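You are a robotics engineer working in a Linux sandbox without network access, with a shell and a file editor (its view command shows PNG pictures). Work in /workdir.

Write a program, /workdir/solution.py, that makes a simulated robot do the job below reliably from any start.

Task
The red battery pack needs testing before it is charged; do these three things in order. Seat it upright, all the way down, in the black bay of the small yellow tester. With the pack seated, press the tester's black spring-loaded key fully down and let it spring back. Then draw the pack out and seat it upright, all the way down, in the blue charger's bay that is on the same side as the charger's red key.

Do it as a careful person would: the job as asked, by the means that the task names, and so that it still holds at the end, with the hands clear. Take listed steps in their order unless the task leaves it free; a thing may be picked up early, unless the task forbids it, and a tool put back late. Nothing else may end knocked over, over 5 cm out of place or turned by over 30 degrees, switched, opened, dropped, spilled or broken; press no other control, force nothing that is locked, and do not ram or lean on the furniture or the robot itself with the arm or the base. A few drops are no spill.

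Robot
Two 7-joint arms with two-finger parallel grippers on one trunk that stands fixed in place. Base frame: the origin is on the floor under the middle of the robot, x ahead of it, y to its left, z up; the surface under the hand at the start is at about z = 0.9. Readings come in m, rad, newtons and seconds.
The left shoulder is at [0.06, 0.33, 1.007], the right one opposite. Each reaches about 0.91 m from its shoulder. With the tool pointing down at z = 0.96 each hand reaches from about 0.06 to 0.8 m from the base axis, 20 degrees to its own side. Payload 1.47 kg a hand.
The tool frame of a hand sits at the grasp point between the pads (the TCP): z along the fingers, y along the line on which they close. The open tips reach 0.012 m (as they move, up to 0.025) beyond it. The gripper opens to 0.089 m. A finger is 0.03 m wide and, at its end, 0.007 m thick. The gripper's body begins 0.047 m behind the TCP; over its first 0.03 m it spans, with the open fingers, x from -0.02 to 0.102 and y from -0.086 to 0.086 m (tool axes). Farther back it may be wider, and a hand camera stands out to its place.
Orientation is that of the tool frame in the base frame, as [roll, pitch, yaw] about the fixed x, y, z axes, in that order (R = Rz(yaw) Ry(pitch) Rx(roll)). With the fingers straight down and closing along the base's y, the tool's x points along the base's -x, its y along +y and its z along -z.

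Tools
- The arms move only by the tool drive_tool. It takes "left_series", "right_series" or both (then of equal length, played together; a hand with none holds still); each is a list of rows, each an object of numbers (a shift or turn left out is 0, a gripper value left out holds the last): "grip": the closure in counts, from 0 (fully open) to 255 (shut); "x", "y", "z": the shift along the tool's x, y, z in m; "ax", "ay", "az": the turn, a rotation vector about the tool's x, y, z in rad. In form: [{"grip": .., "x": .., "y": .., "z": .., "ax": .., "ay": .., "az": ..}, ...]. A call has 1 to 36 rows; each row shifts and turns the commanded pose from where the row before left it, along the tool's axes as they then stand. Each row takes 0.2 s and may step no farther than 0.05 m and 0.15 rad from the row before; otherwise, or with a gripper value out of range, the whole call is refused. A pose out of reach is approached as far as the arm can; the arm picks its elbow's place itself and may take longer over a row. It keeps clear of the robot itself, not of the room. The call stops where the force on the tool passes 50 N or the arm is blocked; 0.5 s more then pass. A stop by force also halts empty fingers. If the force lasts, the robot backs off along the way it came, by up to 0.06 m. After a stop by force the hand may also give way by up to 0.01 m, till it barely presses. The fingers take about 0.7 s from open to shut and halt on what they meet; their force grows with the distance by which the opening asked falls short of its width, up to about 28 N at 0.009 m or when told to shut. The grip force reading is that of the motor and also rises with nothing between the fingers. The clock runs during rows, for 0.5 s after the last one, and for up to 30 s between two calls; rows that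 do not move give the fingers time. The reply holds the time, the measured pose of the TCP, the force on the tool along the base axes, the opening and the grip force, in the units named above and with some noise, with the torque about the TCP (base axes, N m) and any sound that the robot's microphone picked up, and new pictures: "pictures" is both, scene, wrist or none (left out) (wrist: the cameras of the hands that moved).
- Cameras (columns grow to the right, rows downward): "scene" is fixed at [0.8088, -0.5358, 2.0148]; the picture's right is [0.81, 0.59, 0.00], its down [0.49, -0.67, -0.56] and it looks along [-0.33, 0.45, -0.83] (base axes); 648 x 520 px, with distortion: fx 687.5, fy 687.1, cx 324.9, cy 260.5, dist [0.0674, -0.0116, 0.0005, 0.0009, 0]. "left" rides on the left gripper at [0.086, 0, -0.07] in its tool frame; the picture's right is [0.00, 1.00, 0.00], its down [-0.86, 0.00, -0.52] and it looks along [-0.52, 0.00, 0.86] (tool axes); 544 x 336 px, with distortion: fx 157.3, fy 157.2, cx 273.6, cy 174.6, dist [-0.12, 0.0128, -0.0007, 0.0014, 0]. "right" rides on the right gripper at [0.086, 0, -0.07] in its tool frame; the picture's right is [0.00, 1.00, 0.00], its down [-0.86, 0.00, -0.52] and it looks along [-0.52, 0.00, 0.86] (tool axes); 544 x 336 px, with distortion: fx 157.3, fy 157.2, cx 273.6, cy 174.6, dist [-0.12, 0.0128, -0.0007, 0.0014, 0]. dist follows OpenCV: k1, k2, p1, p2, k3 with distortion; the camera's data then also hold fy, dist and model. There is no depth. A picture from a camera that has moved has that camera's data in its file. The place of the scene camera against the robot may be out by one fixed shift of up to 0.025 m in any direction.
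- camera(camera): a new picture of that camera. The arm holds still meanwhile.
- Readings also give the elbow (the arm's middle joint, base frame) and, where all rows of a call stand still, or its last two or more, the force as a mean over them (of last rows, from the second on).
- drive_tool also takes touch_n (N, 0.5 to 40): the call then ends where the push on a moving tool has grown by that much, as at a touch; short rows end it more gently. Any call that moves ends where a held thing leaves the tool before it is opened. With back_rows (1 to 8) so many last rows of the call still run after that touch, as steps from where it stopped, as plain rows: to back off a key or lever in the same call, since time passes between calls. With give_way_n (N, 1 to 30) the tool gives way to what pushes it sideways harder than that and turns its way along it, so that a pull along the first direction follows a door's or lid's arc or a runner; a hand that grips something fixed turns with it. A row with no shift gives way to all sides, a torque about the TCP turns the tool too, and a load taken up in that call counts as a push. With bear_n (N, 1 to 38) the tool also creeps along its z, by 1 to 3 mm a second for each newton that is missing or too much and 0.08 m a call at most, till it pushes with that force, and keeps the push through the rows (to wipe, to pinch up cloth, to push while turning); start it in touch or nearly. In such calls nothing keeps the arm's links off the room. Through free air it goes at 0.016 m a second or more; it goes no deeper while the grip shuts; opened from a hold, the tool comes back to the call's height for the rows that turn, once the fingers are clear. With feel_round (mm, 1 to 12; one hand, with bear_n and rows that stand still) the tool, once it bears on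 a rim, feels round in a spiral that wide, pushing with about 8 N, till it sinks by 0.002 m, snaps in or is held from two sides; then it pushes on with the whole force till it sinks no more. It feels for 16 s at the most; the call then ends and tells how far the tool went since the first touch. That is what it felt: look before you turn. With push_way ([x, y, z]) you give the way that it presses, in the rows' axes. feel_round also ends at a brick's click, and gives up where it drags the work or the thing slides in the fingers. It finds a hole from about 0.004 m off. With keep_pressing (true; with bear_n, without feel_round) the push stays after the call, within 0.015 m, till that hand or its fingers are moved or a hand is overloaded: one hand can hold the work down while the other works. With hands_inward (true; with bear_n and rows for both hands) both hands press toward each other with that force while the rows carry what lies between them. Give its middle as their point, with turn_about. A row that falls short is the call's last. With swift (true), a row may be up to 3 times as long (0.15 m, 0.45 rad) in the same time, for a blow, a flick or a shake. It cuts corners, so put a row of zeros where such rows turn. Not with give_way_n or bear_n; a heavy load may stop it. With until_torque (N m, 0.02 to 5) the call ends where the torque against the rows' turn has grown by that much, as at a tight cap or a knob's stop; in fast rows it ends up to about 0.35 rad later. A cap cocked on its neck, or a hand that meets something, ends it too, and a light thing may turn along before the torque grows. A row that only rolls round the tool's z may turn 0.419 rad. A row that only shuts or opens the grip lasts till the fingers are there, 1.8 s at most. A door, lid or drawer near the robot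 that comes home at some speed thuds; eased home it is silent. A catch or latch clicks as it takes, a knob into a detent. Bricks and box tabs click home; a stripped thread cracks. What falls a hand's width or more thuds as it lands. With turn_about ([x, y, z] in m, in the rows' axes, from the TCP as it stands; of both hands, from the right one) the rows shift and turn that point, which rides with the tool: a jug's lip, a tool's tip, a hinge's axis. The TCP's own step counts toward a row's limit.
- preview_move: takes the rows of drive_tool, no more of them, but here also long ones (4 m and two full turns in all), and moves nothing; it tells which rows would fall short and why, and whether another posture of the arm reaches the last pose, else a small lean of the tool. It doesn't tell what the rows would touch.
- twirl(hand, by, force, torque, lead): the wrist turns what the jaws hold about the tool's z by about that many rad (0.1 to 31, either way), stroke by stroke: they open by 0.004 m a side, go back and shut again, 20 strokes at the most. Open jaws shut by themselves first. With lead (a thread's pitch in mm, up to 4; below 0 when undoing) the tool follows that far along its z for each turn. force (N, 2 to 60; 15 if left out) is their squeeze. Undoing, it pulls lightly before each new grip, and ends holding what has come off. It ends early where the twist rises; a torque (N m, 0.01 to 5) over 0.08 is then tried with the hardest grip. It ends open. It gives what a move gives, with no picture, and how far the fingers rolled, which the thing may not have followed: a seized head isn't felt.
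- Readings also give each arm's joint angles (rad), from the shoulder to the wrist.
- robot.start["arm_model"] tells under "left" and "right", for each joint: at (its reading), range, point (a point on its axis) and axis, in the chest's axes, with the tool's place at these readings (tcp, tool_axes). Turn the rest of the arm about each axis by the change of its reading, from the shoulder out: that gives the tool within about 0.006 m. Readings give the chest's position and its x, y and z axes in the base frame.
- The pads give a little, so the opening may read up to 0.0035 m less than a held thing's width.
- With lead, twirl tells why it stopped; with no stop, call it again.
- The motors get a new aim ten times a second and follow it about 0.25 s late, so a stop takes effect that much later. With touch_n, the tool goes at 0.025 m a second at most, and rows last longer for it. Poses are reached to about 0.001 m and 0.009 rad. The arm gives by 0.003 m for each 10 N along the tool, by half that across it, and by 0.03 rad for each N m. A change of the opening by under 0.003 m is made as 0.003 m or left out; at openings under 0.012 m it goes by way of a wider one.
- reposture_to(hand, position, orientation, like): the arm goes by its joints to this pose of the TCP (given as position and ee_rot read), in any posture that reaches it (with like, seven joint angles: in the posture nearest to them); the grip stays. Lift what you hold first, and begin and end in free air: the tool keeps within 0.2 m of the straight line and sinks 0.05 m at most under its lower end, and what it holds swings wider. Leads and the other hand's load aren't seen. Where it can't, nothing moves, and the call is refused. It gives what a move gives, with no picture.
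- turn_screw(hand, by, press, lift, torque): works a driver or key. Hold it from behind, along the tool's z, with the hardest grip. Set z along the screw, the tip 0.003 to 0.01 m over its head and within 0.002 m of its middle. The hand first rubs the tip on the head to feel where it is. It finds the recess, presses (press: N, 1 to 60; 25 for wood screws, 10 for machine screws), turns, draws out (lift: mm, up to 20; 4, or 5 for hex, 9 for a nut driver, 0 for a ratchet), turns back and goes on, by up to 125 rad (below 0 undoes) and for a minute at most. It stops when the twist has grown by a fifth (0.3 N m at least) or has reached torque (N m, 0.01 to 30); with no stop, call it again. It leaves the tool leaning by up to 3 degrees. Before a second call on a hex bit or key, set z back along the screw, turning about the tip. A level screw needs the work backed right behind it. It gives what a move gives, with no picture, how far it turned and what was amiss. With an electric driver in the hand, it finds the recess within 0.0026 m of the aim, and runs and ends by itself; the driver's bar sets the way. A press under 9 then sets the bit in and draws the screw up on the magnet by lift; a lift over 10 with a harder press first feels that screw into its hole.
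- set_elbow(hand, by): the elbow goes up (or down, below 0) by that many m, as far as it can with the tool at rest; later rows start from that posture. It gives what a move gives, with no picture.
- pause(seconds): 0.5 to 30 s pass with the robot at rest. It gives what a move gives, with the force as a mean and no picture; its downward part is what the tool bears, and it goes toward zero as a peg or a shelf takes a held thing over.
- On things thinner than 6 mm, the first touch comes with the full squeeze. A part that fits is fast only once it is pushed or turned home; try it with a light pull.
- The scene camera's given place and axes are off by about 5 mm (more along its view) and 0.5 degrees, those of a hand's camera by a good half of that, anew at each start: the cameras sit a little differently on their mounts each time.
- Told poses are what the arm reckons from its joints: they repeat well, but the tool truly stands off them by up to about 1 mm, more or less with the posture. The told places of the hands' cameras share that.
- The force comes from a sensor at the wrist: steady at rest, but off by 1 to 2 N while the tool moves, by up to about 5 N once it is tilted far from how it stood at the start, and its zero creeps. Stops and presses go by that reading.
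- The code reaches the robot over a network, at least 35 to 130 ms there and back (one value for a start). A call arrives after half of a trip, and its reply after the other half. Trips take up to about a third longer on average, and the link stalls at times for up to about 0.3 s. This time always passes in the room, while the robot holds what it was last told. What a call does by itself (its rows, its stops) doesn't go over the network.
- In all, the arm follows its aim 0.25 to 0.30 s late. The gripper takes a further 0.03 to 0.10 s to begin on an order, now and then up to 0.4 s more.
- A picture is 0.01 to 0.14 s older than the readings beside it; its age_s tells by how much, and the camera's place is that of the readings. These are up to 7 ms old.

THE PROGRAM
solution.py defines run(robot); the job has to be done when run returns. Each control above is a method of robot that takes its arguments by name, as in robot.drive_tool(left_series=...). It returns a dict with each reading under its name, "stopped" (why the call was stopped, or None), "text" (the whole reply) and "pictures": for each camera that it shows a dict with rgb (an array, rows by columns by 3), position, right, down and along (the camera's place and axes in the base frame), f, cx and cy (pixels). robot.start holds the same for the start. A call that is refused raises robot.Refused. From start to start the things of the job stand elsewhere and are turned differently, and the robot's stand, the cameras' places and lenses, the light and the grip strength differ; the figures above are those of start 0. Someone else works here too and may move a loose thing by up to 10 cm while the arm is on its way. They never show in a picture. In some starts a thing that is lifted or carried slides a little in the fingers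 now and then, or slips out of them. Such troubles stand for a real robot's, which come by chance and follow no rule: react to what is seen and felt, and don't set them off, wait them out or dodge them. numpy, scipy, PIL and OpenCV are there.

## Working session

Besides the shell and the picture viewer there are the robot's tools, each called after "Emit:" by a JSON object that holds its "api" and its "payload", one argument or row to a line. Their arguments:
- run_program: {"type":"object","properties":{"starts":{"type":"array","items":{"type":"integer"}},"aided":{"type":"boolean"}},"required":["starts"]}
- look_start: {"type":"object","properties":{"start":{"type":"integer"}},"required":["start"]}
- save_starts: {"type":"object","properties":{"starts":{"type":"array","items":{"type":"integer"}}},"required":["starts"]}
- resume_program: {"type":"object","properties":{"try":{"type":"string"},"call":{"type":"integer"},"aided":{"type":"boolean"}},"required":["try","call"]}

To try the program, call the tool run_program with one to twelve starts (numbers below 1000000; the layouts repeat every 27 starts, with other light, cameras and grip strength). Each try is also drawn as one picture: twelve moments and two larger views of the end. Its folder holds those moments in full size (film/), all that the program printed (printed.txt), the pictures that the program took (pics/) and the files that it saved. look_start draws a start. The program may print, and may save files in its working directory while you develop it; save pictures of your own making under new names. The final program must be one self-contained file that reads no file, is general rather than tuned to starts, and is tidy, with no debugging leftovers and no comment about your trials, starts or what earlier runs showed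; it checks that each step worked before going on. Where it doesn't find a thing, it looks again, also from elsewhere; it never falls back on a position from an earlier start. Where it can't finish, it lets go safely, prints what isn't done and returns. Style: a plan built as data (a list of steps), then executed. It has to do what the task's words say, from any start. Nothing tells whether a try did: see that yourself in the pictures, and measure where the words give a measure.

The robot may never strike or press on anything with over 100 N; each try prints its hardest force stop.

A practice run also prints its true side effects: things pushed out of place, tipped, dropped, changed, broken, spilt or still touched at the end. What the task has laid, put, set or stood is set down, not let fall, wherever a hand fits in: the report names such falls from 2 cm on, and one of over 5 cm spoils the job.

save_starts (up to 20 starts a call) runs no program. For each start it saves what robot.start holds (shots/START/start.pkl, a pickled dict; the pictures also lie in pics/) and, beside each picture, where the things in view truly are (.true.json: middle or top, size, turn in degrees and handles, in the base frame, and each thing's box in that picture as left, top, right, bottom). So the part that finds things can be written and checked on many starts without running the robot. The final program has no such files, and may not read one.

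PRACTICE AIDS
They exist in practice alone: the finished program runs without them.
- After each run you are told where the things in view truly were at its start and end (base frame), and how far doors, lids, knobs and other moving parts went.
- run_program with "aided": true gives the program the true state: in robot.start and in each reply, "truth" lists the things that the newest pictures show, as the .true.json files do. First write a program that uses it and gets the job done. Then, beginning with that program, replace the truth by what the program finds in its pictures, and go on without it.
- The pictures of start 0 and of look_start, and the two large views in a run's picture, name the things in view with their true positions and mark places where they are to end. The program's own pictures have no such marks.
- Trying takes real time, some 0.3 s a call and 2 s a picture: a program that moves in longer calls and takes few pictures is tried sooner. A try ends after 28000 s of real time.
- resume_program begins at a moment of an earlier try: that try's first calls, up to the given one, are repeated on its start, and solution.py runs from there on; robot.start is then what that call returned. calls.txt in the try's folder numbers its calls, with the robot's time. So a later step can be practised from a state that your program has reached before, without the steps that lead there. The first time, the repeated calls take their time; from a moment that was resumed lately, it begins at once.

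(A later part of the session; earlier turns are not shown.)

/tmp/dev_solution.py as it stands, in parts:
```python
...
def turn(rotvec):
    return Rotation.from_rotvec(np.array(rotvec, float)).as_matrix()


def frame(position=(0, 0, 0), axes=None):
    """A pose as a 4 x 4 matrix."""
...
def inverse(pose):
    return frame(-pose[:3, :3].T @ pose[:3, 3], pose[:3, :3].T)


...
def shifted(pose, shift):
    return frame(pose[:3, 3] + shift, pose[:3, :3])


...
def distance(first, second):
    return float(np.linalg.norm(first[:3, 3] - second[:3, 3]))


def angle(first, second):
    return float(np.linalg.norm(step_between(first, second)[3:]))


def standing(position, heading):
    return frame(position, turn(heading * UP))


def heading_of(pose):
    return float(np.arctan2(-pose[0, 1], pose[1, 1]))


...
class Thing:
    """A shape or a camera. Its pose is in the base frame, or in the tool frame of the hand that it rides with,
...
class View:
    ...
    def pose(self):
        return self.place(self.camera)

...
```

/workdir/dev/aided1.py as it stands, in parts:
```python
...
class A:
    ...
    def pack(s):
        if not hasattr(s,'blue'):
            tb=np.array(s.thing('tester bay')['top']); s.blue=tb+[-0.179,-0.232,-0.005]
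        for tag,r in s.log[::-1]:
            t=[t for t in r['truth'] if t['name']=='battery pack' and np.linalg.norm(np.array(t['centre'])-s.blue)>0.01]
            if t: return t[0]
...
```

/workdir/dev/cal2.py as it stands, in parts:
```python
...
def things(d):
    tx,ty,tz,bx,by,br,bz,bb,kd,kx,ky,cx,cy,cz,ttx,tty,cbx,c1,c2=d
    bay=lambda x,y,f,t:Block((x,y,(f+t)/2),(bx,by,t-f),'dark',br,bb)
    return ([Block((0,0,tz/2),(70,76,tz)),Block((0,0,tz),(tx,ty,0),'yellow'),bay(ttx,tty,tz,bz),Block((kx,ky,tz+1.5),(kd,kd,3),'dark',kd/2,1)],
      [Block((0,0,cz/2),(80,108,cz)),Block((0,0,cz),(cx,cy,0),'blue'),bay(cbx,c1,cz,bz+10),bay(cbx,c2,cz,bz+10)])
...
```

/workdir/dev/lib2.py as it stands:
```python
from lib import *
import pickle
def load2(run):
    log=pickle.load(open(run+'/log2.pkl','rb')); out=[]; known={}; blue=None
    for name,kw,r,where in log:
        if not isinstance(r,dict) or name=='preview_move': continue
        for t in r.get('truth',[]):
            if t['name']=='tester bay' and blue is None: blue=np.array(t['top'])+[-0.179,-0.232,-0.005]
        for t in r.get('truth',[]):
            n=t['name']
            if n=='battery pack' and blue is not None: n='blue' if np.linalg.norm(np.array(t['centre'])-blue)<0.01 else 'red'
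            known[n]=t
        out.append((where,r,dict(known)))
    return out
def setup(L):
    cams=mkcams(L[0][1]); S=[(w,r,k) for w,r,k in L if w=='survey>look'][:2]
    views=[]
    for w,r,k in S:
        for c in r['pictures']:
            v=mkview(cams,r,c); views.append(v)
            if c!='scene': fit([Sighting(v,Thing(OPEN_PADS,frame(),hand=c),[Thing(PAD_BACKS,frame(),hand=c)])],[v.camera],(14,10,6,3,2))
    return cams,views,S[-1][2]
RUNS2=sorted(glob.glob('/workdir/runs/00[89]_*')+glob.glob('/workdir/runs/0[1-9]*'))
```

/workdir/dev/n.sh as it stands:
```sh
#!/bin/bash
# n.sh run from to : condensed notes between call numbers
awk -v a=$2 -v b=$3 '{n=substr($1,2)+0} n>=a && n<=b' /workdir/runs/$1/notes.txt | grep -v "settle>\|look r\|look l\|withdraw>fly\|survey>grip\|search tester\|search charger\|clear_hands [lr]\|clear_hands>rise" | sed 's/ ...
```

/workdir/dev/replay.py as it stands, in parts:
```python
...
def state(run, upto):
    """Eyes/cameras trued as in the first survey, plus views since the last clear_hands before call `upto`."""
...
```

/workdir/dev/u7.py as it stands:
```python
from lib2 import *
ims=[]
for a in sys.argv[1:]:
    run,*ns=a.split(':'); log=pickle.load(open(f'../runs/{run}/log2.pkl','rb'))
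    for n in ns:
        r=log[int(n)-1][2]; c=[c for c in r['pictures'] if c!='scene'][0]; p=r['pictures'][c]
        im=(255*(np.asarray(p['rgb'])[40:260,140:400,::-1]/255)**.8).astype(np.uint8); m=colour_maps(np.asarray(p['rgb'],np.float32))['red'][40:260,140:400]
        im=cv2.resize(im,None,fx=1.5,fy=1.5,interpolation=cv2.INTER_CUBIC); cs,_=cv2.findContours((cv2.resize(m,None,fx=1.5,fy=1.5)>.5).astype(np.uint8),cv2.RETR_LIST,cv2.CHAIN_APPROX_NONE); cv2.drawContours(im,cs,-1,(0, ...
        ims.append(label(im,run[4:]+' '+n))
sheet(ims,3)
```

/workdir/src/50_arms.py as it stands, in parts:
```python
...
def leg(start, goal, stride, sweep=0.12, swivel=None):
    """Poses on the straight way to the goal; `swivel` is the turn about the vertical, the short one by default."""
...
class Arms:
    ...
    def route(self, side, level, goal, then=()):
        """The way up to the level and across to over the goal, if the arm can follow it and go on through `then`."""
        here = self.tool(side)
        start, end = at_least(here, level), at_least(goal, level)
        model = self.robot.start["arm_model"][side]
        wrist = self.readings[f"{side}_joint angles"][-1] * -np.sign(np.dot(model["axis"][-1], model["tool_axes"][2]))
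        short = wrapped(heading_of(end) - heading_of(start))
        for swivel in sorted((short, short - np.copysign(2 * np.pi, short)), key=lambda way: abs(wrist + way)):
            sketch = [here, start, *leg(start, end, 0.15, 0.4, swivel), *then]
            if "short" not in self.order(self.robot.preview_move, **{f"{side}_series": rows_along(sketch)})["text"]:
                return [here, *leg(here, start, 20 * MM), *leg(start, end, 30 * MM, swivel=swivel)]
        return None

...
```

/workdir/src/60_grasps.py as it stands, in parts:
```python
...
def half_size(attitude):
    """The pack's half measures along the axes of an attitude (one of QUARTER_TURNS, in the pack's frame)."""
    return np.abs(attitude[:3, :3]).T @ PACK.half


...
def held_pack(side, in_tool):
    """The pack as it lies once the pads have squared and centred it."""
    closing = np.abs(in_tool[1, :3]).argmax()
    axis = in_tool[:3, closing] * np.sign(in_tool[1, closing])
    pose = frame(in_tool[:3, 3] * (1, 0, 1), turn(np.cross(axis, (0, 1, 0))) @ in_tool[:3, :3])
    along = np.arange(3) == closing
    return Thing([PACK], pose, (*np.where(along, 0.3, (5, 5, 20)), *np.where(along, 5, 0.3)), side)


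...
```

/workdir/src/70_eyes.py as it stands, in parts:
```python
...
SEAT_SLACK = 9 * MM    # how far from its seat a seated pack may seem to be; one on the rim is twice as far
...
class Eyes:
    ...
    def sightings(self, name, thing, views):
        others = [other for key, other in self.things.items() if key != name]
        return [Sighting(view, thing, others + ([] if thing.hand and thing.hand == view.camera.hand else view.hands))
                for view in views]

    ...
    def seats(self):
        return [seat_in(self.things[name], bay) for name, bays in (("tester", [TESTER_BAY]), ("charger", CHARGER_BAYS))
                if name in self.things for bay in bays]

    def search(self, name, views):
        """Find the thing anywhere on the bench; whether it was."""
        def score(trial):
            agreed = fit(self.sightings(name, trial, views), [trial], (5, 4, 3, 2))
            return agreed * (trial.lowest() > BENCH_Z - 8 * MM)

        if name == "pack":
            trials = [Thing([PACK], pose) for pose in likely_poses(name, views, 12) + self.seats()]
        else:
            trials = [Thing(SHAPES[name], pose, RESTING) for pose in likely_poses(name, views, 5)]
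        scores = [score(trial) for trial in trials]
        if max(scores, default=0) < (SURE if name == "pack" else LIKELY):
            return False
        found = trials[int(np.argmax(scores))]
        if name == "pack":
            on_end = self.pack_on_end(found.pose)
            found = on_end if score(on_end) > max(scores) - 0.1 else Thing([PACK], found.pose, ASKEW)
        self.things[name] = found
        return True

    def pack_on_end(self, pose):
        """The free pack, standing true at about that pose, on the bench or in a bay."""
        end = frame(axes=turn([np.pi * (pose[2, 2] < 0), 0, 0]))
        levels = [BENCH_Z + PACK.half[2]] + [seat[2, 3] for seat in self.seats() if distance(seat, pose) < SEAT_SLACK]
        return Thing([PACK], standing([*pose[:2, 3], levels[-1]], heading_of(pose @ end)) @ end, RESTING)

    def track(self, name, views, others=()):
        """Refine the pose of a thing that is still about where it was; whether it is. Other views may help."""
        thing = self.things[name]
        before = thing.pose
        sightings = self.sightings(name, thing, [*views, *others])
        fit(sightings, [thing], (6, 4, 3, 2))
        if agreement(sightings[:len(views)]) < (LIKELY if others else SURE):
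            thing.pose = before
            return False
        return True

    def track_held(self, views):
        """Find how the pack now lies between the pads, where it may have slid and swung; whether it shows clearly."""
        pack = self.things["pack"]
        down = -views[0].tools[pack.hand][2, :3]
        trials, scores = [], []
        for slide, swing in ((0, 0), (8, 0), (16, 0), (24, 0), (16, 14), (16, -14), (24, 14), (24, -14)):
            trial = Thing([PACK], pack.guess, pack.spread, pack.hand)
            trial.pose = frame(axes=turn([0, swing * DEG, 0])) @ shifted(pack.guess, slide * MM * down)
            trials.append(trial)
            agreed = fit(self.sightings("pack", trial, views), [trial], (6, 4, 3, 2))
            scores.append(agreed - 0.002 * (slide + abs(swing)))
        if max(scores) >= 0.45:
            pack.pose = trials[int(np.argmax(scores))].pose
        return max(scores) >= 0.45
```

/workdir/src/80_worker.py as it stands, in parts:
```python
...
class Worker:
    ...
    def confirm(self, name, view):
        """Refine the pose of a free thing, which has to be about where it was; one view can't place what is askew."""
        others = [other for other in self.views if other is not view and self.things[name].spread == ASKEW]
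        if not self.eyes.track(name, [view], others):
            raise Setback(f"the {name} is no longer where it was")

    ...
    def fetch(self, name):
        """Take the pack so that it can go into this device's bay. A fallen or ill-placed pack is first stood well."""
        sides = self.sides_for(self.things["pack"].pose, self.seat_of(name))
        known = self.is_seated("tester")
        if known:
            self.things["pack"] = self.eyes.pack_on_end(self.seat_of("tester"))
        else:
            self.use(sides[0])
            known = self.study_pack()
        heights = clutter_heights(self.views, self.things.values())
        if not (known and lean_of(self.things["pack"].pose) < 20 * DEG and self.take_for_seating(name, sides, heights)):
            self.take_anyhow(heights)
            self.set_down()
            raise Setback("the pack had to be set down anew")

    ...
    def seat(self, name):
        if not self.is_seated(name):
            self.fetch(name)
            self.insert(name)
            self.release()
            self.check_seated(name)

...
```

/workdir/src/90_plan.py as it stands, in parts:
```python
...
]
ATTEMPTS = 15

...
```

View /workdir/dev/t.png

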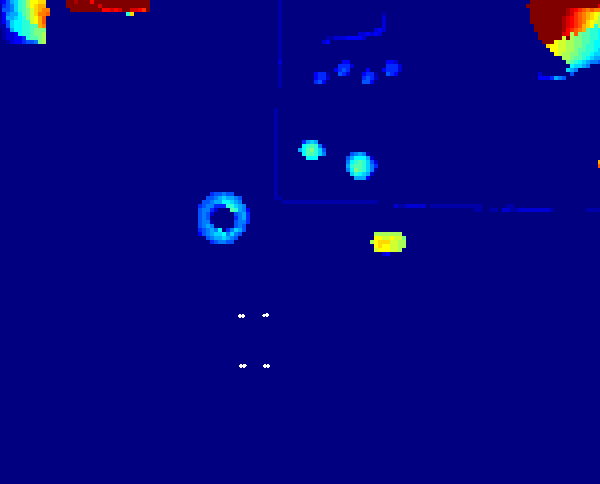

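```bash
cd /workdir && python3 - <<'P'
def sub(path, old, new, n=1):
    s=open(path).read(); assert s.count(old)==n,(path,old,s.count(old)); open(path,'w').write(s.replace(old,new))
e='src/70_eyes.py'
sub(e,'''            on_end = self.pack_on_end(found.pose)
            found = on_end if score(on_end) > max(scores) - 0.1 else Thing([PACK], found.pose, ASKEW)
''','''            square = self.pack_at_rest(found.pose)
            found = square if score(square) > max(scores) - 0.1 else Thing([PACK], found.pose, ASKEW)
''')
s=open(e).read()
a=s.index('    def pack_on_end'); b=s.index('    def track(self')
s=s[:a]+'''    def pack_at_rest(self, pose):
        """The free pack at about that pose, but resting squarely on the bench or in a bay."""
        attitude = max(QUARTER_TURNS, key=lambda attitude: (pose @ attitude)[2, 2])
        levels = [seat[2, 3] for seat in self.seats() if distance(seat, pose) < SEAT_SLACK]
        level = max(levels, default=BENCH_Z + half_size(attitude)[2])
        spread = np.reshape(RESTING, (2, 3)) @ np.abs(attitude[:3, :3]).T
        square = standing([*pose[:2, 3], level], heading_of(pose @ attitude)) @ inverse(attitude)
        return Thing([PACK], square, tuple(spread.ravel()))

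'''+s[b:]
a=s.index('        trials, scores = [], []')
s=s[:a]+'''        trials, scores = [], []
        for slide, swing in ((0, 0), (8, 0), (16, 0), (24, 0), (32, 0), (24, 14), (24, -14)):
            trial = Thing([PACK], pack.guess, pack.spread, pack.hand)
            trial.pose = frame(axes=turn([0, swing * DEG, 0])) @ shifted(pack.guess, slide * MM * down)
            agreed = fit(self.sightings("pack", trial, views), [trial], (6, 4, 3, 2))
            slid, swung = abs((trial.pose - pack.guess)[:3, 3] @ down) / MM, angle(pack.guess, trial.pose) / DEG
            trials.append(trial)
            scores.append(agreed - 0.002 * slid - 0.02 * (swung / (3 + 0.4 * slid)) ** 2)   # it swings only as it slides
        if max(scores) >= 0.45:
            pack.pose = trials[int(np.argmax(scores))].pose
        return max(scores) >= 0.45
'''
open(e,'w').write(s)
sub('src/60_grasps.py','*np.where(along, 5, 0.3))','*np.where(along, 3, 0.3))')
w='src/80_worker.py'
sub(w,'pack_on_end','pack_at_rest')
sub(w,'.spread == ASKEW','.spread != RESTING',2)
sub(w,'''"""Refine the pose of a free thing, which has to be about where it was; one view can't place what is askew."""''','''"""Refine the pose of a free thing, which has to be about where it was; a fallen one needs several views."""''')
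sub('src/50_arms.py','sketch = [here, start, *leg(','sketch = [here, *leg(')
sub('src/90_plan.py','ATTEMPTS = 15','ATTEMPTS = 30')
P
cd dev && cat > v3.py <<'P'
# every pack search of the recorded runs, against the truth
from replay import *
import re
for run in sys.argv[1:]:
    calls=[int(l[1:].split()[0]) for l in open(f'../runs/{run}/notes.txt') if 'search pack' in l]
    seen=set()
    for n in calls:
        W,log,truth=state(run,n); t=truth.get('battery pack')
        key=(tuple(t['centre']),W.views[-1].where)
        if key in seen or not W.trued_up: continue
        seen.add(key); W.things.pop('pack',None); sc=[]
        _fit=fit
        import lib
        def f2(*a): sc.append(_fit(*a)); return sc[-1]
        lib.fit=f2
        ok=W.eyes.search('pack',W.views); lib.fit=_fit
        if not ok: print(run,n,'NOT FOUND',t,np.round(sorted(sc)[-3:],2)); continue
        p=W.things['pack']; up=p.pose[2,:3]
        print(run,n,W.views[-1].where[-16:],'err',(p.pose[:3,3]-t['centre'])*1000,'up',up,'true',t['centre'],t['tilt'],t.get('foot_top_z'),'ASKEW' if p.spread==ASKEW else '',round(max(sc[:-1]),2),round(sc[-1],2),flush=True)
P
(OMP_NUM_THREADS=1 python3 v3.py 011_start19 011_start16 011_start14 011_start1 011_start3 > a.txt 2>&1 &  OMP_NUM_THREADS=1 python3 v3.py 011_start18 011_start2 011_start5 > b.txt 2>&1; wait); cat a.txt b.txt | cut -c5-
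```

```text
start19 9 >look_round>look err [-0.26  0.31  0.53] up [-0.  0.  1.] true [0.384, -0.218, 0.932] 0 [0.9, 0.964]  0.89 0.88
start19 56 >look_round>look err [-1.03  0.34 -0.75] up [-1.  0.  0.] true [0.52, 0.154, 0.91] 90 [0.9, 0.92]  0.76 0.75
start19 63 >study_pack>look err [-1.29  0.3  -0.61] up [-1.  0.  0.] true [0.52, 0.154, 0.91] 90 [0.9, 0.92]  0.8 0.79
start19 231 >look_round>look err [-0.74  0.32 -0.34] up [-1.  0.  0.] true [0.36, -0.01, 0.91] 90 [0.9, 0.92]  0.83 0.71
start19 238 >study_pack>look err [-1.31 -0.62 -0.67] up [-1. -0.  0.] true [0.36, -0.01, 0.91] 90 [0.9, 0.92]  0.7 0.68
start19 286 >look_round>look err [-1.94 -1.32 -1.14] up [-0.97 -0.24 -0.  ] true [0.329, 0.049, 0.91] 90 [0.9, 0.92] ASKEW 0.74 0.63
start19 293 >study_pack>look err [-1.81 -0.46 -1.  ] up [-1. -0.  0.] true [0.329, 0.049, 0.91] 90 [0.9, 0.92]  0.73 0.7
start19 336 >look_round>look err [ 0.03  0.57 -0.35] up [-1. -0. -0.] true [0.389, -0.01, 0.91] 90 [0.9, 0.92]  0.79 0.75
start19 343 >study_pack>look err [-0.58  0.7   0.04] up [-1. -0. -0.] true [0.389, -0.01, 0.91] 90 [0.9, 0.92]  0.78 0.79
start19 390 >look_round>look err [-0.76 -0.32 -0.01] up [ 0. -0.  1.] true [0.334, 0.05, 0.932] 0 [0.9, 0.964]  0.93 0.87
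start19 462 >look_round>look err [-0.8   0.17 -0.03] up [-0.  0.  1.] true [0.359, -0.01, 0.932] 0 [0.9, 0.964]  0.89 0.88
start19 522 >look_round>look err [-1.8   0.83 -0.2 ] up [ 0. -0.  1.] true [0.33, 0.109, 0.932] 0 [0.9, 0.964]  0.9 0.88
start19 579 >look_round>look err [-1.26  0.69 -0.08] up [-0.  0.  1.] true [0.39, -0.011, 0.932] 0 [0.9, 0.964]  0.89 0.86
start19 641 >look_round>look err [-1.82  0.72 -0.1 ] up [-0.  0.  1.] true [0.331, 0.109, 0.932] 0 [0.9, 0.964]  0.83 0.82
start19 704 >look_round>look err [-0.74  0.67  0.06] up [-0.  0.  1.] true [0.391, -0.011, 0.932] 0 [0.9, 0.964]  0.91 0.88
start19 828 >look_round>look err [-0.66  0.27  0.44] up [ 0. -0.  1.] true [0.39, -0.01, 0.932] 0 [0.9, 0.964]  0.93 0.87
start19 888 >look_round>look err [-2.14  0.02 -0.35] up [ 0. -0.  1.] true [0.33, 0.11, 0.932] 0 [0.9, 0.964]  0.86 0.81
start16 9 >look_round>look err [-0.88 -0.11 -0.29] up [ 0. -0.  1.] true [0.317, 0.001, 0.932] 0 [0.9, 0.964]  0.88 0.87
start16 58 >look_round>look err [-0.14 -0.4  -1.53] up [-1. -0.  0.] true [0.54, 0.04, 0.912] 89 [0.9, 0.923]  0.92 0.89
start16 65 >study_pack>look err [-0.7  -0.07 -0.98] up [-1. -0.  0.] true [0.54, 0.04, 0.912] 89 [0.9, 0.923]  0.91 0.89
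start16 107 >look_round>look err [ 0.3 -1.5  0.4] up [-0.96  0.27 -0.07] true [0.391, -0.01, 0.91] 90 [0.9, 0.92] ASKEW 0.79 0.66
start16 114 >study_pack>look err [-0.79 -0.98 -0.79] up [-1. -0.  0.] true [0.391, -0.01, 0.91] 90 [0.9, 0.92]  0.77 0.68
start16 149 >look_round>look err [-0.23 -0.45 -0.17] up [-1.  0. -0.] true [0.394, -0.009, 0.91] 90 [0.9, 0.92]  0.88 0.85
start16 156 >study_pack>look err [-0.27 -0.27 -0.13] up [-1. -0.  0.] true [0.394, -0.009, 0.91] 90 [0.9, 0.92]  0.9 0.86
start16 192 >look_round>look err [-0.93 -0.11 -0.48] up [-1.  0.  0.] true [0.385, -0.062, 0.91] 90 [0.9, 0.92]  0.81 0.82
start16 199 >study_pack>look err [-0.63  0.3  -0.23] up [-1.  0. -0.] true [0.385, -0.062, 0.91] 90 [0.9, 0.92]  0.86 0.86
start16 247 >look_round>look err [ 0.01 -0.18  0.13] up [ 0. -0.  1.] true [0.394, -0.009, 0.932] 0 [0.9, 0.964]  0.86 0.88
start14 25 >look_round>look err [-0.95  0.08 -0.03] up [ 0. -0.  1.] true [0.23, -0.132, 0.932] 0 [0.9, 0.964]  0.96 0.96
start14 122 >look_round>look err [-0.17 -0.51 -0.17] up [-1.  0. -0.] true [0.682, -0.041, 0.91] 90 [0.9, 0.92]  0.77 0.75
start14 131 >study_pack>look err [ 0.05 -0.28 -0.03] up [-1.  0. -0.] true [0.682, -0.041, 0.91] 90 [0.9, 0.92]  0.84 0.82
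start14 181 >look_round>look err [-0.95 -1.2  -1.31] up [-1. -0. -0.] true [0.359, -0.01, 0.91] 90 [0.9, 0.92]  0.79 0.8
start14 188 >study_pack>look err [-1.13 -0.73 -1.14] up [-1. -0.  0.] true [0.359, -0.01, 0.91] 90 [0.9, 0.92]  0.82 0.82
start14 232 >look_round>look err [-0.88 -0.16 -0.45] up [-0. -0.  1.] true [0.393, -0.01, 0.932] 0 [0.9, 0.964]  0.9 0.87
start1 9 >look_round>look err [-0.32 -0.43 -0.29] up [-0.  0.  1.] true [0.342, 0.191, 0.932] 0 [0.9, 0.964]  0.87 0.86
start1 49 >look_round>look err [-0.46 -0.56 -0.46] up [0. 0. 1.] true [0.34, 0.191, 0.932] 0 [0.9, 0.964]  0.93 0.91
start1 133 >look_round>look err [0.35 0.64 0.38] up [0. 1. 0.] true [0.65, 0.104, 0.917] 90 [0.9, 0.934]  0.8 0.79
start1 140 >study_pack>look err [0.02 0.31 1.11] up [-0.  1.  0.] true [0.65, 0.104, 0.917] 90 [0.9, 0.934]  0.76 0.74
start1 186 >look_round>look err [-1.17 -0.27  0.38] up [ 0.  1. -0.] true [0.331, -0.041, 0.917] 90 [0.9, 0.934]  0.84 0.84
start1 193 >study_pack>look err [-0.27 -0.17  0.71] up [-0.  1. -0.] true [0.331, -0.041, 0.917] 90 [0.9, 0.934]  0.83 0.81
start1 239 >look_round>look err [-0.4  -0.48 -0.12] up [-0. -0.  1.] true [0.33, -0.011, 0.932] 0 [0.9, 0.964]  0.9 0.9
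start3 9 >look_round>look err [ 0.15  0.17 -0.08] up [0. 0. 1.] true [0.431, 0.099, 0.932] 0 [0.9, 0.964]  0.9 0.9
start3 56 >look_round>look err [-0.27 -0.36  0.72] up [ 0.  1. -0.] true [0.42, 0.009, 0.917] 90 [0.9, 0.934]  0.83 0.82
start3 63 >study_pack>look err [-0.31 -0.42  0.44] up [ 0.  1. -0.] true [0.42, 0.009, 0.917] 90 [0.9, 0.934]  0.85 0.83
start3 104 >look_round>look err [-0.37 -0.13  0.24] up [0. 0. 1.] true [0.36, 0.08, 0.932] 0 [0.9, 0.964]  0.89 0.88
start18 9 >look_round>look err [ 0.49 -0.66 -0.03] up [-0. -0.  1.] true [0.415, -0.183, 0.932] 0 [0.9, 0.964]  0.9 0.9
start18 51 >look_round>look err [ 0.13 -0.83  0.16] up [-0.  0.  1.] true [0.418, -0.174, 0.932] 0 [0.9, 0.964]  0.9 0.9
start18 157 >look_round>look err [ 1.38  0.41 -0.1 ] up [-0.  0.  1.] true [0.758, -0.051, 0.932] 180 [0.9, 0.964]  0.77 0.79
start18 228 >look_round>look err [ 0.06 -0.07 -0.18] up [-0.  0.  1.] true [0.388, -0.011, 0.932] 180 [0.9, 0.964]  0.89 0.81
start18 279 >look_round>look err [ 0.09 -0.15  0.33] up [ 0. -0.  1.] true [0.419, 0.021, 0.932] 180 [0.9, 0.964]  0.93 0.92
start18 331 >look_round>look err [-0.52  0.35 -0.14] up [ 0. -0.  1.] true [0.39, 0.079, 0.932] 180 [0.9, 0.964]  0.84 0.81
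start18 370 >look_round>look err [-0.42 -0.21 -0.52] up [-0.  0.  1.] true [0.388, 0.081, 0.932] 180 [0.9, 0.964]  0.88 0.81
start18 427 >look_round>look err [ 0.19 -0.36  0.08] up [ 0. -0.  1.] true [0.421, -0.04, 0.932] 180 [0.9, 0.964]  0.85 0.86
start18 468 >look_round>look err [-0.2  -0.49 -0.28] up [-1. -0.  0.] true [0.347, -0.018, 0.91] 90 [0.9, 0.92]  0.96 0.95
start18 475 >study_pack>look err [0.95 0.34 0.01] up [-1. -0.  0.] true [0.347, -0.018, 0.91] 90 [0.9, 0.92]  0.91 0.9
start18 508 >look_round>look err [ 0.77 -0.32 -0.43] up [-1. -0. -0.] true [0.349, -0.025, 0.91] 90 [0.9, 0.92]  0.88 0.87
start18 515 >study_pack>look err [ 0.86  0.   -0.01] up [-1. -0. -0.] true [0.349, -0.025, 0.91] 90 [0.9, 0.92]  0.88 0.88
start18 546 >look_round>look err [ 0.32 -1.12 -0.46] up [-1. -0. -0.] true [0.343, -0.025, 0.91] 90 [0.9, 0.92]  0.86 0.85
start18 553 >study_pack>look err [ 0.6  -0.49 -0.04] up [-1. -0.  0.] true [0.343, -0.025, 0.91] 90 [0.9, 0.92]  0.87 0.87
start18 591 >look_round>look err [-0.37 -0.92 -0.81] up [-1. -0.  0.] true [0.435, 0.012, 0.91] 90 [0.9, 0.92]  0.87 0.86
start18 598 >study_pack>look err [ 0.13 -0.3  -0.43] up [-1. -0.  0.] true [0.435, 0.012, 0.91] 90 [0.9, 0.92]  0.92 0.9
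start18 634 >look_round>look err [ 0.77  0.19 -0.26] up [-1. -0. -0.] true [0.412, -0.071, 0.91] 90 [0.9, 0.92]  0.86 0.86
start18 641 >study_pack>look err [0.73 0.5  0.14] up [-1. -0. -0.] true [0.412, -0.071, 0.91] 90 [0.9, 0.92]  0.89 0.89
start18 686 >look_round>look err [ 0.17 -0.52 -0.21] up [-0. -0.  1.] true [0.391, -0.009, 0.932] 0 [0.9, 0.964]  0.92 0.88
start2 9 >look_round>look err [ 0.03  0.33 -0.15] up [-0. -0.  1.] true [0.286, -0.012, 0.932] 0 [0.9, 0.964]  0.86 0.84
start2 52 >look_round>look err [ 0.4  -0.6  -1.14] up [-1. -0. -0.] true [0.316, -0.047, 0.91] 90 [0.9, 0.92]  0.84 0.85
start2 59 >study_pack>look err [-0.16  0.46 -0.9 ] up [-1.  0. -0.] true [0.316, -0.047, 0.91] 90 [0.9, 0.92]  0.87 0.86
start2 102 >look_round>look err [-0.51  0.65 -0.23] up [0. 0. 1.] true [0.362, -0.01, 0.932] 0 [0.9, 0.964]  0.82 0.78
start2 142 >look_round>look err [-0.49  0.65 -0.36] up [ 0. -0.  1.] true [0.357, -0.019, 0.932] 0 [0.9, 0.964]  0.91 0.88
start2 244 >look_round>look err [ 0.21  1.03 -0.32] up [-1.  0.  0.] true [0.438, -0.074, 0.91] 90 [0.9, 0.92]  0.79 0.77
start2 251 >study_pack>look err [-0.27  0.98 -0.7 ] up [-1. -0. -0.] true [0.438, -0.074, 0.91] 90 [0.9, 0.92]  0.8 0.79
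start2 280 >look_round>look err [-0.26  1.08 -0.79] up [-1. -0.  0.] true [0.438, -0.075, 0.91] 90 [0.9, 0.92]  0.83 0.82
start2 287 >study_pack>look err [-0.17  0.89 -0.87] up [-1. -0.  0.] true [0.438, -0.075, 0.91] 90 [0.9, 0.92]  0.87 0.85
start2 337 >look_round>look err [-1.3   0.47 -0.91] up [-1. -0.  0.] true [0.361, -0.01, 0.91] 90 [0.9, 0.92]  0.89 0.88
start2 344 >study_pack>look err [-1.46  0.33 -0.97] up [-1. -0.  0.] true [0.361, -0.01, 0.91] 90 [0.9, 0.92]  0.89 0.89
start2 375 >look_round>look err [-1.47  0.26 -0.94] up [-1.  0. -0.] true [0.291, -0.014, 0.91] 90 [0.9, 0.92]  0.83 0.78
start2 382 >study_pack>look err [-0.85  0.   -1.07] up [-1.  0.  0.] true [0.291, -0.014, 0.91] 90 [0.9, 0.92]  0.88 0.85
start2 426 >look_round>look err [-0.8   0.51 -0.36] up [0. 0. 1.] true [0.396, -0.009, 0.932] 0 [0.9, 0.964]  0.93 0.88
start5 9 >look_round>look err [-0.58 -0.05 -0.15] up [ 0. -0.  1.] true [0.498, 0.058, 0.932] 0 [0.9, 0.964]  0.96 0.95
start5 49 >look_round>look err [-0.94  0.69 -1.23] up [0. 1. 0.] true [0.526, 0.017, 0.919] 87 [0.9, 0.937]  0.85 0.84
start5 56 >study_pack>look err [-0.78  0.48 -0.76] up [0. 1. 0.] true [0.526, 0.017, 0.919] 87 [0.9, 0.937]  0.87 0.86
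start5 108 >look_round>look err [-2.26 -0.18 -0.16] up [0. 1. 0.] true [0.36, -0.01, 0.917] 90 [0.9, 0.934]  0.82 0.81
start5 115 >study_pack>look err [-1.67 -0.35  0.02] up [-0.  1.  0.] true [0.36, -0.01, 0.917] 90 [0.9, 0.934]  0.86 0.84
start5 160 >look_round>look err [-1.12 -0.97  0.22] up [-0. -0.  1.] true [0.359, -0.013, 0.932] 0 [0.9, 0.964]  0.89 0.91
start5 201 >look_round>look err [-1.09 -1.57  0.37] up [-0. -0.  1.] true [0.358, -0.015, 0.932] 0 [0.9, 0.964]  0.92 0.91
start5 244 >look_round>look err [-1.17 -0.41 -0.01] up [0. 0. 1.] true [0.44, 0.029, 0.932] 0 [0.9, 0.964]  0.91 0.92
start5 285 >look_round>look err [-1.15 -0.97  0.05] up [-0.  0.  1.] true [0.446, 0.027, 0.932] 0 [0.9, 0.964]  0.89 0.9
```

```bash
cd /workdir && sed -i 's/max(scores) - 0.1 else/max(scores) - 0.15 else/' src/70_eyes.py && dev/n.sh 011_start18 228 350 | grep -v "survey>\|rise>\|release>\|take>move" | cut -c1-150; cd dev; OMP_NUM_THREADS=1 python3 u7.py 011_start18:$(grep "study_pack>look" ../runs/011_start18/notes.txt | awk '{n=substr($1,2)+0} n>150&&n<450{printf "%s%d",s,n; s=":"}')
```

```text
[228 292.4] search pack True [0.89 0.88 0.88] [388.1 -11.1 931.8] -0.7 lean 0.0 ([0.388, -0.011, 0.932], 90.0, 180)
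[233 305.6] study_pack>fly r [ 388.4 -10.8 1065.2] Fz 0.3 w 0.0888 q7 0.801 
[234 308.6] study_pack>feel>move r [ 387.8 -10.9 1009. ] Fz 0.1 w 0.0888 q7 0.798 
[235 309.6] track pack True [1.] [388.4 -10.6 932.2] 0.2 lean 0.0 ([0.388, -0.011, 0.932], 90.0, 180)
[238 318.5] take_anyhow>take>fly r [ 388.6 -34.7 1064.9] Fz 0.1 w 0.0888 q7 -0.949 
[239 319.7] take_anyhow>take>grip r [ 389.1 -35.5 1064.7] Fz -0.2 w 0.0348 q7 -0.955 
[240 320.7] track pack True [1.] [389.6 -11.4 932.2] 179.6 lean 180.0 ([0.388, -0.011, 0.932], 90.0, 180)
[242 326.5] take_anyhow>take>feel>move r [389.3 -35.9 956.7] Fz 0.4 w 0.0348 q7 -1.124 
[243 327.5] track pack True [0.98] [389.3 -11.8 931.7] 179.1 lean 180.0 ([0.388, -0.011, 0.932], 90.0, 180)
[245 329.5] take_anyhow>take>grip r [389. -36.1 954.9] Fz 0.2 w 0.02 q7 -1.133 
[247 332.2] track_held pack True [0.87 0.87 0.87] [ 389.5 -11.4 1052.3] 179.5 lean 178.2 slid [-0.1 -1.9 0. ] ([0.388, -0.01, 1.05], 90.0, 180)
[249 334.2] track_held pack True [0.85 0.85 0.85] [ 389.5 -10.6 1052.2] 179.5 lean 177.0 slid [-0.2 -1.8 -0.1] ([0.388, -0.01, 1.05], 90.0, 180)
[252 338.2] set_down>lay_down>fly r [ 420.7 -4.2 1073.5] Fz -0.4 w 0.02 q7 -0.967 
[253 339.2] track_held pack True [0.89 0.89 0.89] [ 420.2 19. 1050.9] 179.9 lean 178.8 slid [-0.1 -1.7 0. ] ([0.419, 0.02, 1.049], 90.0, 177)
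[255 340.4] set_down>lay_down>fly r [ 420.7 -3.2 1072.3] Fz -0.2 w 0.02 q7 -0.976 
[256 345.6] set_down>lay_down>feel>move r [420.2 -3.1 961.2] Fz -0.3 w 0.02 q7 -1.148 
[257 347.3] set_down>lay_down>feel>move r [420.6 -2.8 956.2] Fz 1.3 w 0.02 q7 -1.159 row 6 (right hand): touch
[279 375.8] search pack True [0.93 0.93 0.93] [419.1 20.9 932.3] 178.6 lean 0.0 ([0.419, 0.021, 0.932], 90.0, 180)
[284 388.0] study_pack>fly l [ 418.2 21. 1066. ] Fz 0.5 w 0.0888 q7 0.681 
[285 390.9] study_pack>feel>move l [ 419.6 20.7 1009.6] Fz 0.3 w 0.0888 q7 0.684 
[286 391.9] track pack True [1.] [418.8 21.4 932.1] 179.9 lean 0.0 ([0.419, 0.021, 0.932], 90.0, 180)
[289 400.8] take_anyhow>take>fly l [ 419. -3.2 1065.9] Fz 0.3 w 0.0888 q7 2.477 
[290 402.1] take_anyhow>take>grip l [ 418.9 -3.4 1064.9] Fz 0.0 w 0.0348 q7 2.477 
[291 403.1] track pack True [1.] [419.4 21.1 932.1] -179.6 lean 180.0 ([0.419, 0.021, 0.932], 90.0, 180)
[293 408.9] take_anyhow>take>feel>move l [419.9 -3.2 955.5] Fz -0.1 w 0.0348 q7 2.63 
[294 410.0] track pack True [0.96] [419.1 20.7 931.7] -179.7 lean 180.0 ([0.419, 0.021, 0.932], 90.0, 180)
[299 414.1] take_anyhow>take>grip l [419.9 -3.2 955.2] Fz 0.3 w 0.02 q7 2.625 
[301 416.9] track_held pack True [0.97 0.93 0.93] [ 419.2 19.8 1053.2] -179.6 lean 179.4 slid [-0.2 -2.8 0.1] ([0.419, 0.02, 1.051], 90.0, 180)
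[303 418.9] track_held pack True [0.94 0.94 0.94] [ 419.2 20.4 1051.3] -179.6 lean 179.3 slid [-0.1 -0.7 -0. ] ([0.419, 0.02, 1.051], 90.0, 180)
[306 422.9] set_down>lay_down>fly l [ 389.3 55.5 1073.5] Fz -0.5 w 0.02 q7 2.51 
[307 423.9] track_held pack True [0.94 0.92 0.92] [ 389.2 79.2 1052.3] -179.6 lean 179.8 slid [-0.1 -2.5 0.1] ([0.389, 0.08, 1.05], 90.0, 180)
[309 425.1] set_down>lay_down>fly l [ 390.6 56.1 1072.1] Fz -0.8 w 0.02 q7 2.503 
[310 430.3] set_down>lay_down>feel>move l [390.3 55.5 960.5] Fz -0.9 w 0.02 q7 2.621 
[311 432.0] set_down>lay_down>feel>move l [390.2 55.1 955.1] Fz 0.4 w 0.02 q7 2.627 row 6 (left hand): touch
[331 455.1] search pack True [0.84 0.82 0.81] [389.5 79.4 931.9] 179.4 lean 0.0 ([0.39, 0.079, 0.932], 90.0, 180)
[336 468.5] study_pack>fly l [ 389.6 78.5 1064.8] Fz 0.3 w 0.0888 q7 0.684 
[337 471.3] study_pack>feel>move l [ 389.8 79.5 1010. ] Fz 0.5 w 0.0888 q7 0.674 
[338 472.3] track pack True [1.] [389.6 80. 932.3] -180.0 lean 0.0 ([0.39, 0.079, 0.932], 90.0, 180)
[341 478.6] take_anyhow>take>fly l [ 363.9 80.9 1064.7] Fz 0.8 w 0.0888 q7 1.463 
[342 479.8] take_anyhow>take>grip l [ 364.1 80.8 1064.7] Fz 0.9 w 0.0488 q7 1.463 
[343 480.7] track pack True [0.91] [390.1 80.2 932.2] 179.8 lean 180.0 ([0.39, 0.079, 0.932], 90.0, 180)
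[345 486.6] take_anyhow>take>feel>move l [365.5 80.2 954.3] Fz 0.9 w 0.0488 q7 1.909 
[346 487.5] track pack True [0.69] [389.5 79.9 931.7] -179.7 lean 180.0 ([0.39, 0.079, 0.932], 90.0, 180)
[349 490.1] take_anyhow>take>grip l [364.7 79.1 954.6] Fz 1.0 w 0.034 q7 1.93 
```

View /workdir/dev/t.png

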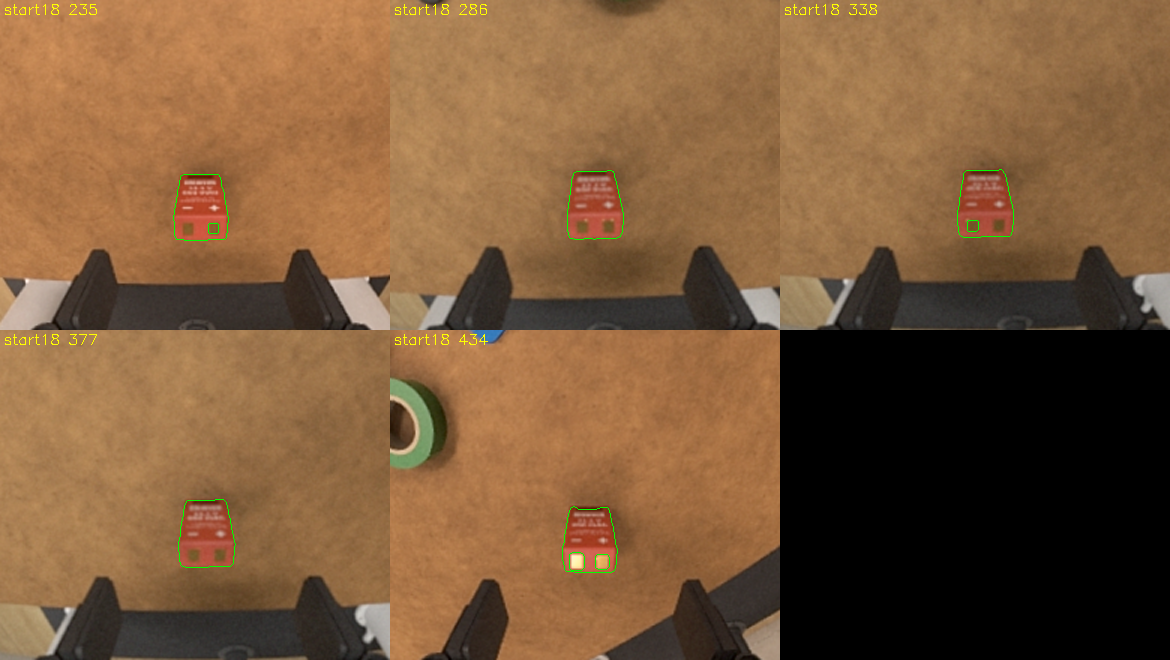

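```bash
cd /workdir && for r in 011_start16 011_start18 011_start2; do echo == $r; n=$(grep "take>release>grip" runs/$r/notes.txt | head -1 | tr -d '[' | cut -d' ' -f1); grep -v "route" runs/$r/notes.txt | awk -v a=$((n-14)) -v b=$((n)) '{k=substr($1,2)+0} k>=a && k<=b' | sed 's/seat>fetch>//' | cut -c1-190; done; echo; dev/n.sh 011_start2 205 226 | cut -c1-170;  dev/n.sh 011_start5 300 335 | grep "track_held\|insert" | cut -c1-170
```

```text
== 011_start16
[156 253.4] study_pack>look l [ 394.4   -8.8 1009.7] F [0.0, -0.2, 0.1] w 0.0884 q7 1.077  
[156 253.4]     search pack True [0.9  0.9  0.85] [393.8  -9.6 910.2] 2.9 lean 88.3 ASKEW  ('TRUE', [0.394, -0.009, 0.91], -88.0, 90)
[156 253.4]     track pack True [0.95] [393.8  -9.6 910.2] 2.9 lean 88.3 ASKEW  ('TRUE', [0.394, -0.009, 0.91], -88.0, 90)
[158 265.4] take_anyhow>use>withdraw>fly l [ 301.1  420.2 1180.7] F [0.1, -0.5, -0.1] w 0.0884 q7 0.164  
[163 273.1] take_anyhow>take>fly r [ 389.7   -7.1 1064.6] F [0.1, -0.8, 0.4] w 0.0887 q7 -1.918  
[164 274.3] take_anyhow>take>grip r [ 389.6   -7.1 1064.6] F [0.1, -0.7, 0.4] w 0.0488 q7 -1.918  
[165 275.3] take_anyhow>take>look_at>look r [ 389.6   -7.1 1064.6] F [0.2, -0.9, 0.2] w 0.0488 q7 -1.918  
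[165 275.3]     track pack True [0.76] [393.8  -9.8 910. ] 3.0 lean 90.7 ASKEW  ('TRUE', [0.394, -0.009, 0.91], -88.0, 90)
[166 276.4] take_anyhow>take>move r [ 390.6   -8.  1064.2] F [0.1, -0.7, 0.6] w 0.0488 q7 -1.911  
[167 282.1] take_anyhow>take>feel>move r [389.9  -9.4 935.5] F [0.3, -0.9, 0.3] w 0.0488 q7 -1.639  
[168 282.9] take_anyhow>take>settle>feel>move r [390.3  -8.1 934.6] F [0.1, -0.5, 0.3] w 0.0488 q7 -1.628  
[169 284.1] take_anyhow>take>grip r [390.2  -8.1 934.8] F [0.3, -0.5, 0.4] w 0.0 q7 -1.628  
[170 285.3] take_anyhow>take>release>grip r [390.2  -8.1 934.8] F [0.3, -0.5, 0.4] w 0.0491 q7 -1.628  
== 011_start18
[597 867.9] study_pack>feel>move r [ 434.5   10.7 1008.8] F [0.7, 0.2, 0.5] w 0.0884 q7 0.7  
[598 868.9] study_pack>look r [ 434.6   10.7 1009.2] F [0.9, 0.1, 0.5] w 0.0884 q7 0.7  
[598 868.9]     search pack True [0.92 0.91 0.88] [435.1  11.6 909.5] 8.2 lean 88.1 ASKEW  ('TRUE', [0.435, 0.012, 0.91], -82.0, 90)
[598 868.9]     track pack True [0.99] [435.1  11.6 909.5] 8.2 lean 88.0 ASKEW  ('TRUE', [0.435, 0.012, 0.91], -82.0, 90)
[600 878.5] take_anyhow>use>withdraw>fly r [ 301.5 -420.8 1181.5] F [0.5, 0.5, 0.3] w 0.0884 q7 0.216  
[603 886.6] take_anyhow>take>fly l [ 449.    15.2 1066.9] F [0.2, 0.1, 0.7] w 0.0884 q7 -1.883  
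[604 888.5] take_anyhow>take>grip l [ 448.4   14.4 1065.5] F [0.1, 0.0, 0.6] w 0.0484 q7 -1.883  
[605 889.5] take_anyhow>take>look_at>look l [ 448.4   14.4 1065.6] F [0.1, -0.2, 0.5] w 0.0484 q7 -1.883  
[605 889.5]     track pack True [0.98] [435.6  11.8 910.2] 8.1 lean 88.2 ASKEW  ('TRUE', [0.435, 0.012, 0.91], -82.0, 90)
[606 890.4] take_anyhow>take>move l [ 447.9   15.6 1065.6] F [0.1, -0.2, 0.3] w 0.0484 q7 -1.883  
[607 896.3] take_anyhow>take>feel>move l [448.   13.8 935.8] F [0.0, -0.4, 0.3] w 0.0484 q7 -1.965  
[608 897.1] take_anyhow>take>settle>feel>move l [448.4  14.8 934.4] F [0.1, 0.0, 0.4] w 0.0484 q7 -1.967  
[609 897.9] take_anyhow>take>settle>feel>move l [448.2  15.  934.2] F [0.4, -0.5, 0.5] w 0.0484 q7 -1.962  
[610 899.0] take_anyhow>take>grip l [447.8  15.6 934.2] F [0.1, -0.2, 0.6] w 0.0 q7 -1.96  
[611 900.2] take_anyhow>take>release>grip l [447.8  15.6 934.2] F [0.1, -0.4, 0.6] w 0.0492 q7 -1.96  
== 011_start2
[339 550.4] use>withdraw>fly l [ 299.8  420.2 1179.9] F [0.7, -0.2, 0.0] w 0.0883 q7 -0.169  
[342 552.8] study_pack>fly r [ 358.9  -10.1 1065.9] F [-0.3, -0.1, 0.1] w 0.0888 q7 0.654  
[343 555.9] study_pack>feel>move r [ 359.2  -10.  1009.5] F [0.0, -0.1, -0.2] w 0.0888 q7 0.663  
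[344 556.9] study_pack>look r [ 359.4  -10.  1009.8] F [0.1, -0.1, -0.2] w 0.0888 q7 0.663  
[344 556.9]     search pack True [0.89 0.88 0.7 ] [359.5  -9.8 908.7] -0.2 lean 89.2 ASKEW  ('TRUE', [0.361, -0.01, 0.91], -90.0, 90)
[344 556.9]     track pack True [0.95] [359.5  -9.8 908.7] -0.2 lean 89.2 ASKEW  ('TRUE', [0.361, -0.01, 0.91], -90.0, 90)
[347 571.2] take_anyhow>take>fly r [ 356.6   -8.8 1063.8] F [0.0, 0.2, 0.5] w 0.0888 q7 -1.918  
[348 572.4] take_anyhow>take>grip r [ 356.6   -8.8 1063.9] F [0.0, 0.3, 0.5] w 0.0488 q7 -1.916  
[349 573.5] take_anyhow>take>look_at>look r [ 356.6   -8.8 1063.9] F [-0.1, 0.3, 0.4] w 0.0488 q7 -1.916  
[349 573.5]     track pack True [0.83] [359.7  -9.8 908.9] 0.1 lean 90.9 ASKEW  ('TRUE', [0.361, -0.01, 0.91], -90.0, 90)
[350 574.4] take_anyhow>take>move r [ 356.    -9.7 1064. ] F [0.0, 0.3, 0.4] w 0.0488 q7 -1.93  
[351 580.4] take_anyhow>take>feel>move r [356.5  -9.5 934.3] F [0.0, 0.3, 0.4] w 0.0488 q7 -1.597  
[352 581.6] take_anyhow>take>grip r [357.   -9.6 934.6] F [-0.1, 0.3, 0.5] w 0.0 q7 -1.585  
[353 583.2] take_anyhow>take>release>grip r [357.   -9.6 934.6] F [-0.1, 0.2, 0.5] w 0.0483 q7 -1.585  

[205 320.2] take_for_seating>take>move r [ 625.9 12.3 1065.1] Fz 0.3 w 0.0493 q7 0.901 
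[206 323.9] take_for_seating>take>feel>move r [624.4 12.4 992.5] Fz 0.3 w 0.0493 q7 1.031 
[207 324.9] track pack True [0.94] [627.4 11.9 968.7] -0.1 lean 0.0 ([0.628, 0.012, 0.969], -90.0, 0)
[211 329.2] take_for_seating>take>grip r [624.7 11.9 992.8] Fz 0.3 w 0.0339 q7 1.093 
[212 330.8] take_for_seating>take>rise>move r [ 624.5 11.8 1065. ] Fz -0.2 w 0.0339 q7 0.963 
[213 331.8] track_held pack True [0.79 0.79 0.78] [ 628.1 11.9 1015.5] -0.1 lean 9.8 slid [ 1.1 -25.5 -9.8] ([0.627, 0.012, 1.01], -90.0, 12)
[215 334.0] insert>fly r [ 722.4 -20.1 1088.2] Fz -1.0 w 0.0339 q7 0.621 
[216 335.0] track_held pack True [0.92 0.91 0.91] [ 715.9 -20.2 1034.6] -0.3 lean 1.6 slid [ -0.1 -30.7 -11.3] ([0.716, -0.021, 1.034], -90.0, 2)
[216 335.0] track charger True [0.72] [769.9 5.6 899.9] 0.1 lean 0.0 
[217 335.0] insert>fly>route right: row 2, 3 (row 2: the arm is stretched; short by 0.046 m and 0.017 rad; no clear posture reaches the last pose from here; it does with 
[218 335.0] insert>fly>route right: row 2, 3, 4, 5, 6, 7, 8, 9, 10, 11, 12, 13, 14, 15, 16, 17, 18 (row 2: the arm is stretched; short by 0.003 m and 0.157 rad; no clear 
[220 337.5] clear_hands>set_down>rise>move r [ 722.9 -20.4 1093.6] Fz -0.7 w 0.0339 q7 0.611 
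[221 338.5] track_held pack True [0.9 0.9 0.89] [ 715.7 -19.9 1039.8] -0.3 lean 1.4 slid [ -0.1 -30.3 -11.4] ([0.716, -0.021, 1.039], -90.0, 2)
[224 345.1] clear_hands>set_down>lay_down>fly r [ 457.2 -13.2 1092. ] Fz -0.3 w 0.0 q7 0.876 row 11 (right hand): the held thing left the tool; the comm
[306 491.2] track_held pack True [0.97 0.97 0.97] [ 445.4 26.9 1010.1] -4.3 lean 0.5 slid [ 0. -31.2 -0.2] ([0.446, 0.027, 1.01], -93.0, 1)
[308 494.1] insert>fly l [ 617. 111.7 1092.9] Fz -0.6 w 0.0339 q7 0.913 
[309 495.2] track_held pack True [0.72 0.72 0.71] [ 618.9 111.4 1039.3] 0.2 lean 0.1 slid [ 0.7 -30.2 -0.6] ([0.619, 0.112, 1.038], -89.0, 1)
[311 497.0] insert>fly l [ 675.4 111.1 1093.7] Fz -0.4 w 0.0339 q7 0.841 
[312 498.1] track_held pack True [0.88 0.88 0.88] [ 676.9 111.4 1038.1] 0.1 lean 2.8 slid [ -0.6 -31.7 2.5] ([0.677, 0.112, 1.036], -90.0, 3)
[313 500.7] insert>feel>move l [ 675.5 112. 1057.1] Fz -0.9 w 0.0339 q7 0.916 
[314 501.8] track_held pack True [0.92 0.92 0.92] [ 679.2 112.1 1000.2] 0.1 lean 0.1 slid [ -1. -33.7 2.8] ([0.679, 0.112, 1.0], -90.0, 0)
[315 503.3] insert>feel>move l [ 675.2 110.2 1052.3] Fz -0.6 w 0.0339 q7 0.942 
[320 510.4] insert>feel>move l [ 675.1 111.3 1026. ] Fz 0.3 w 0.0339 q7 0.986 row 16 (left hand): touch
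```

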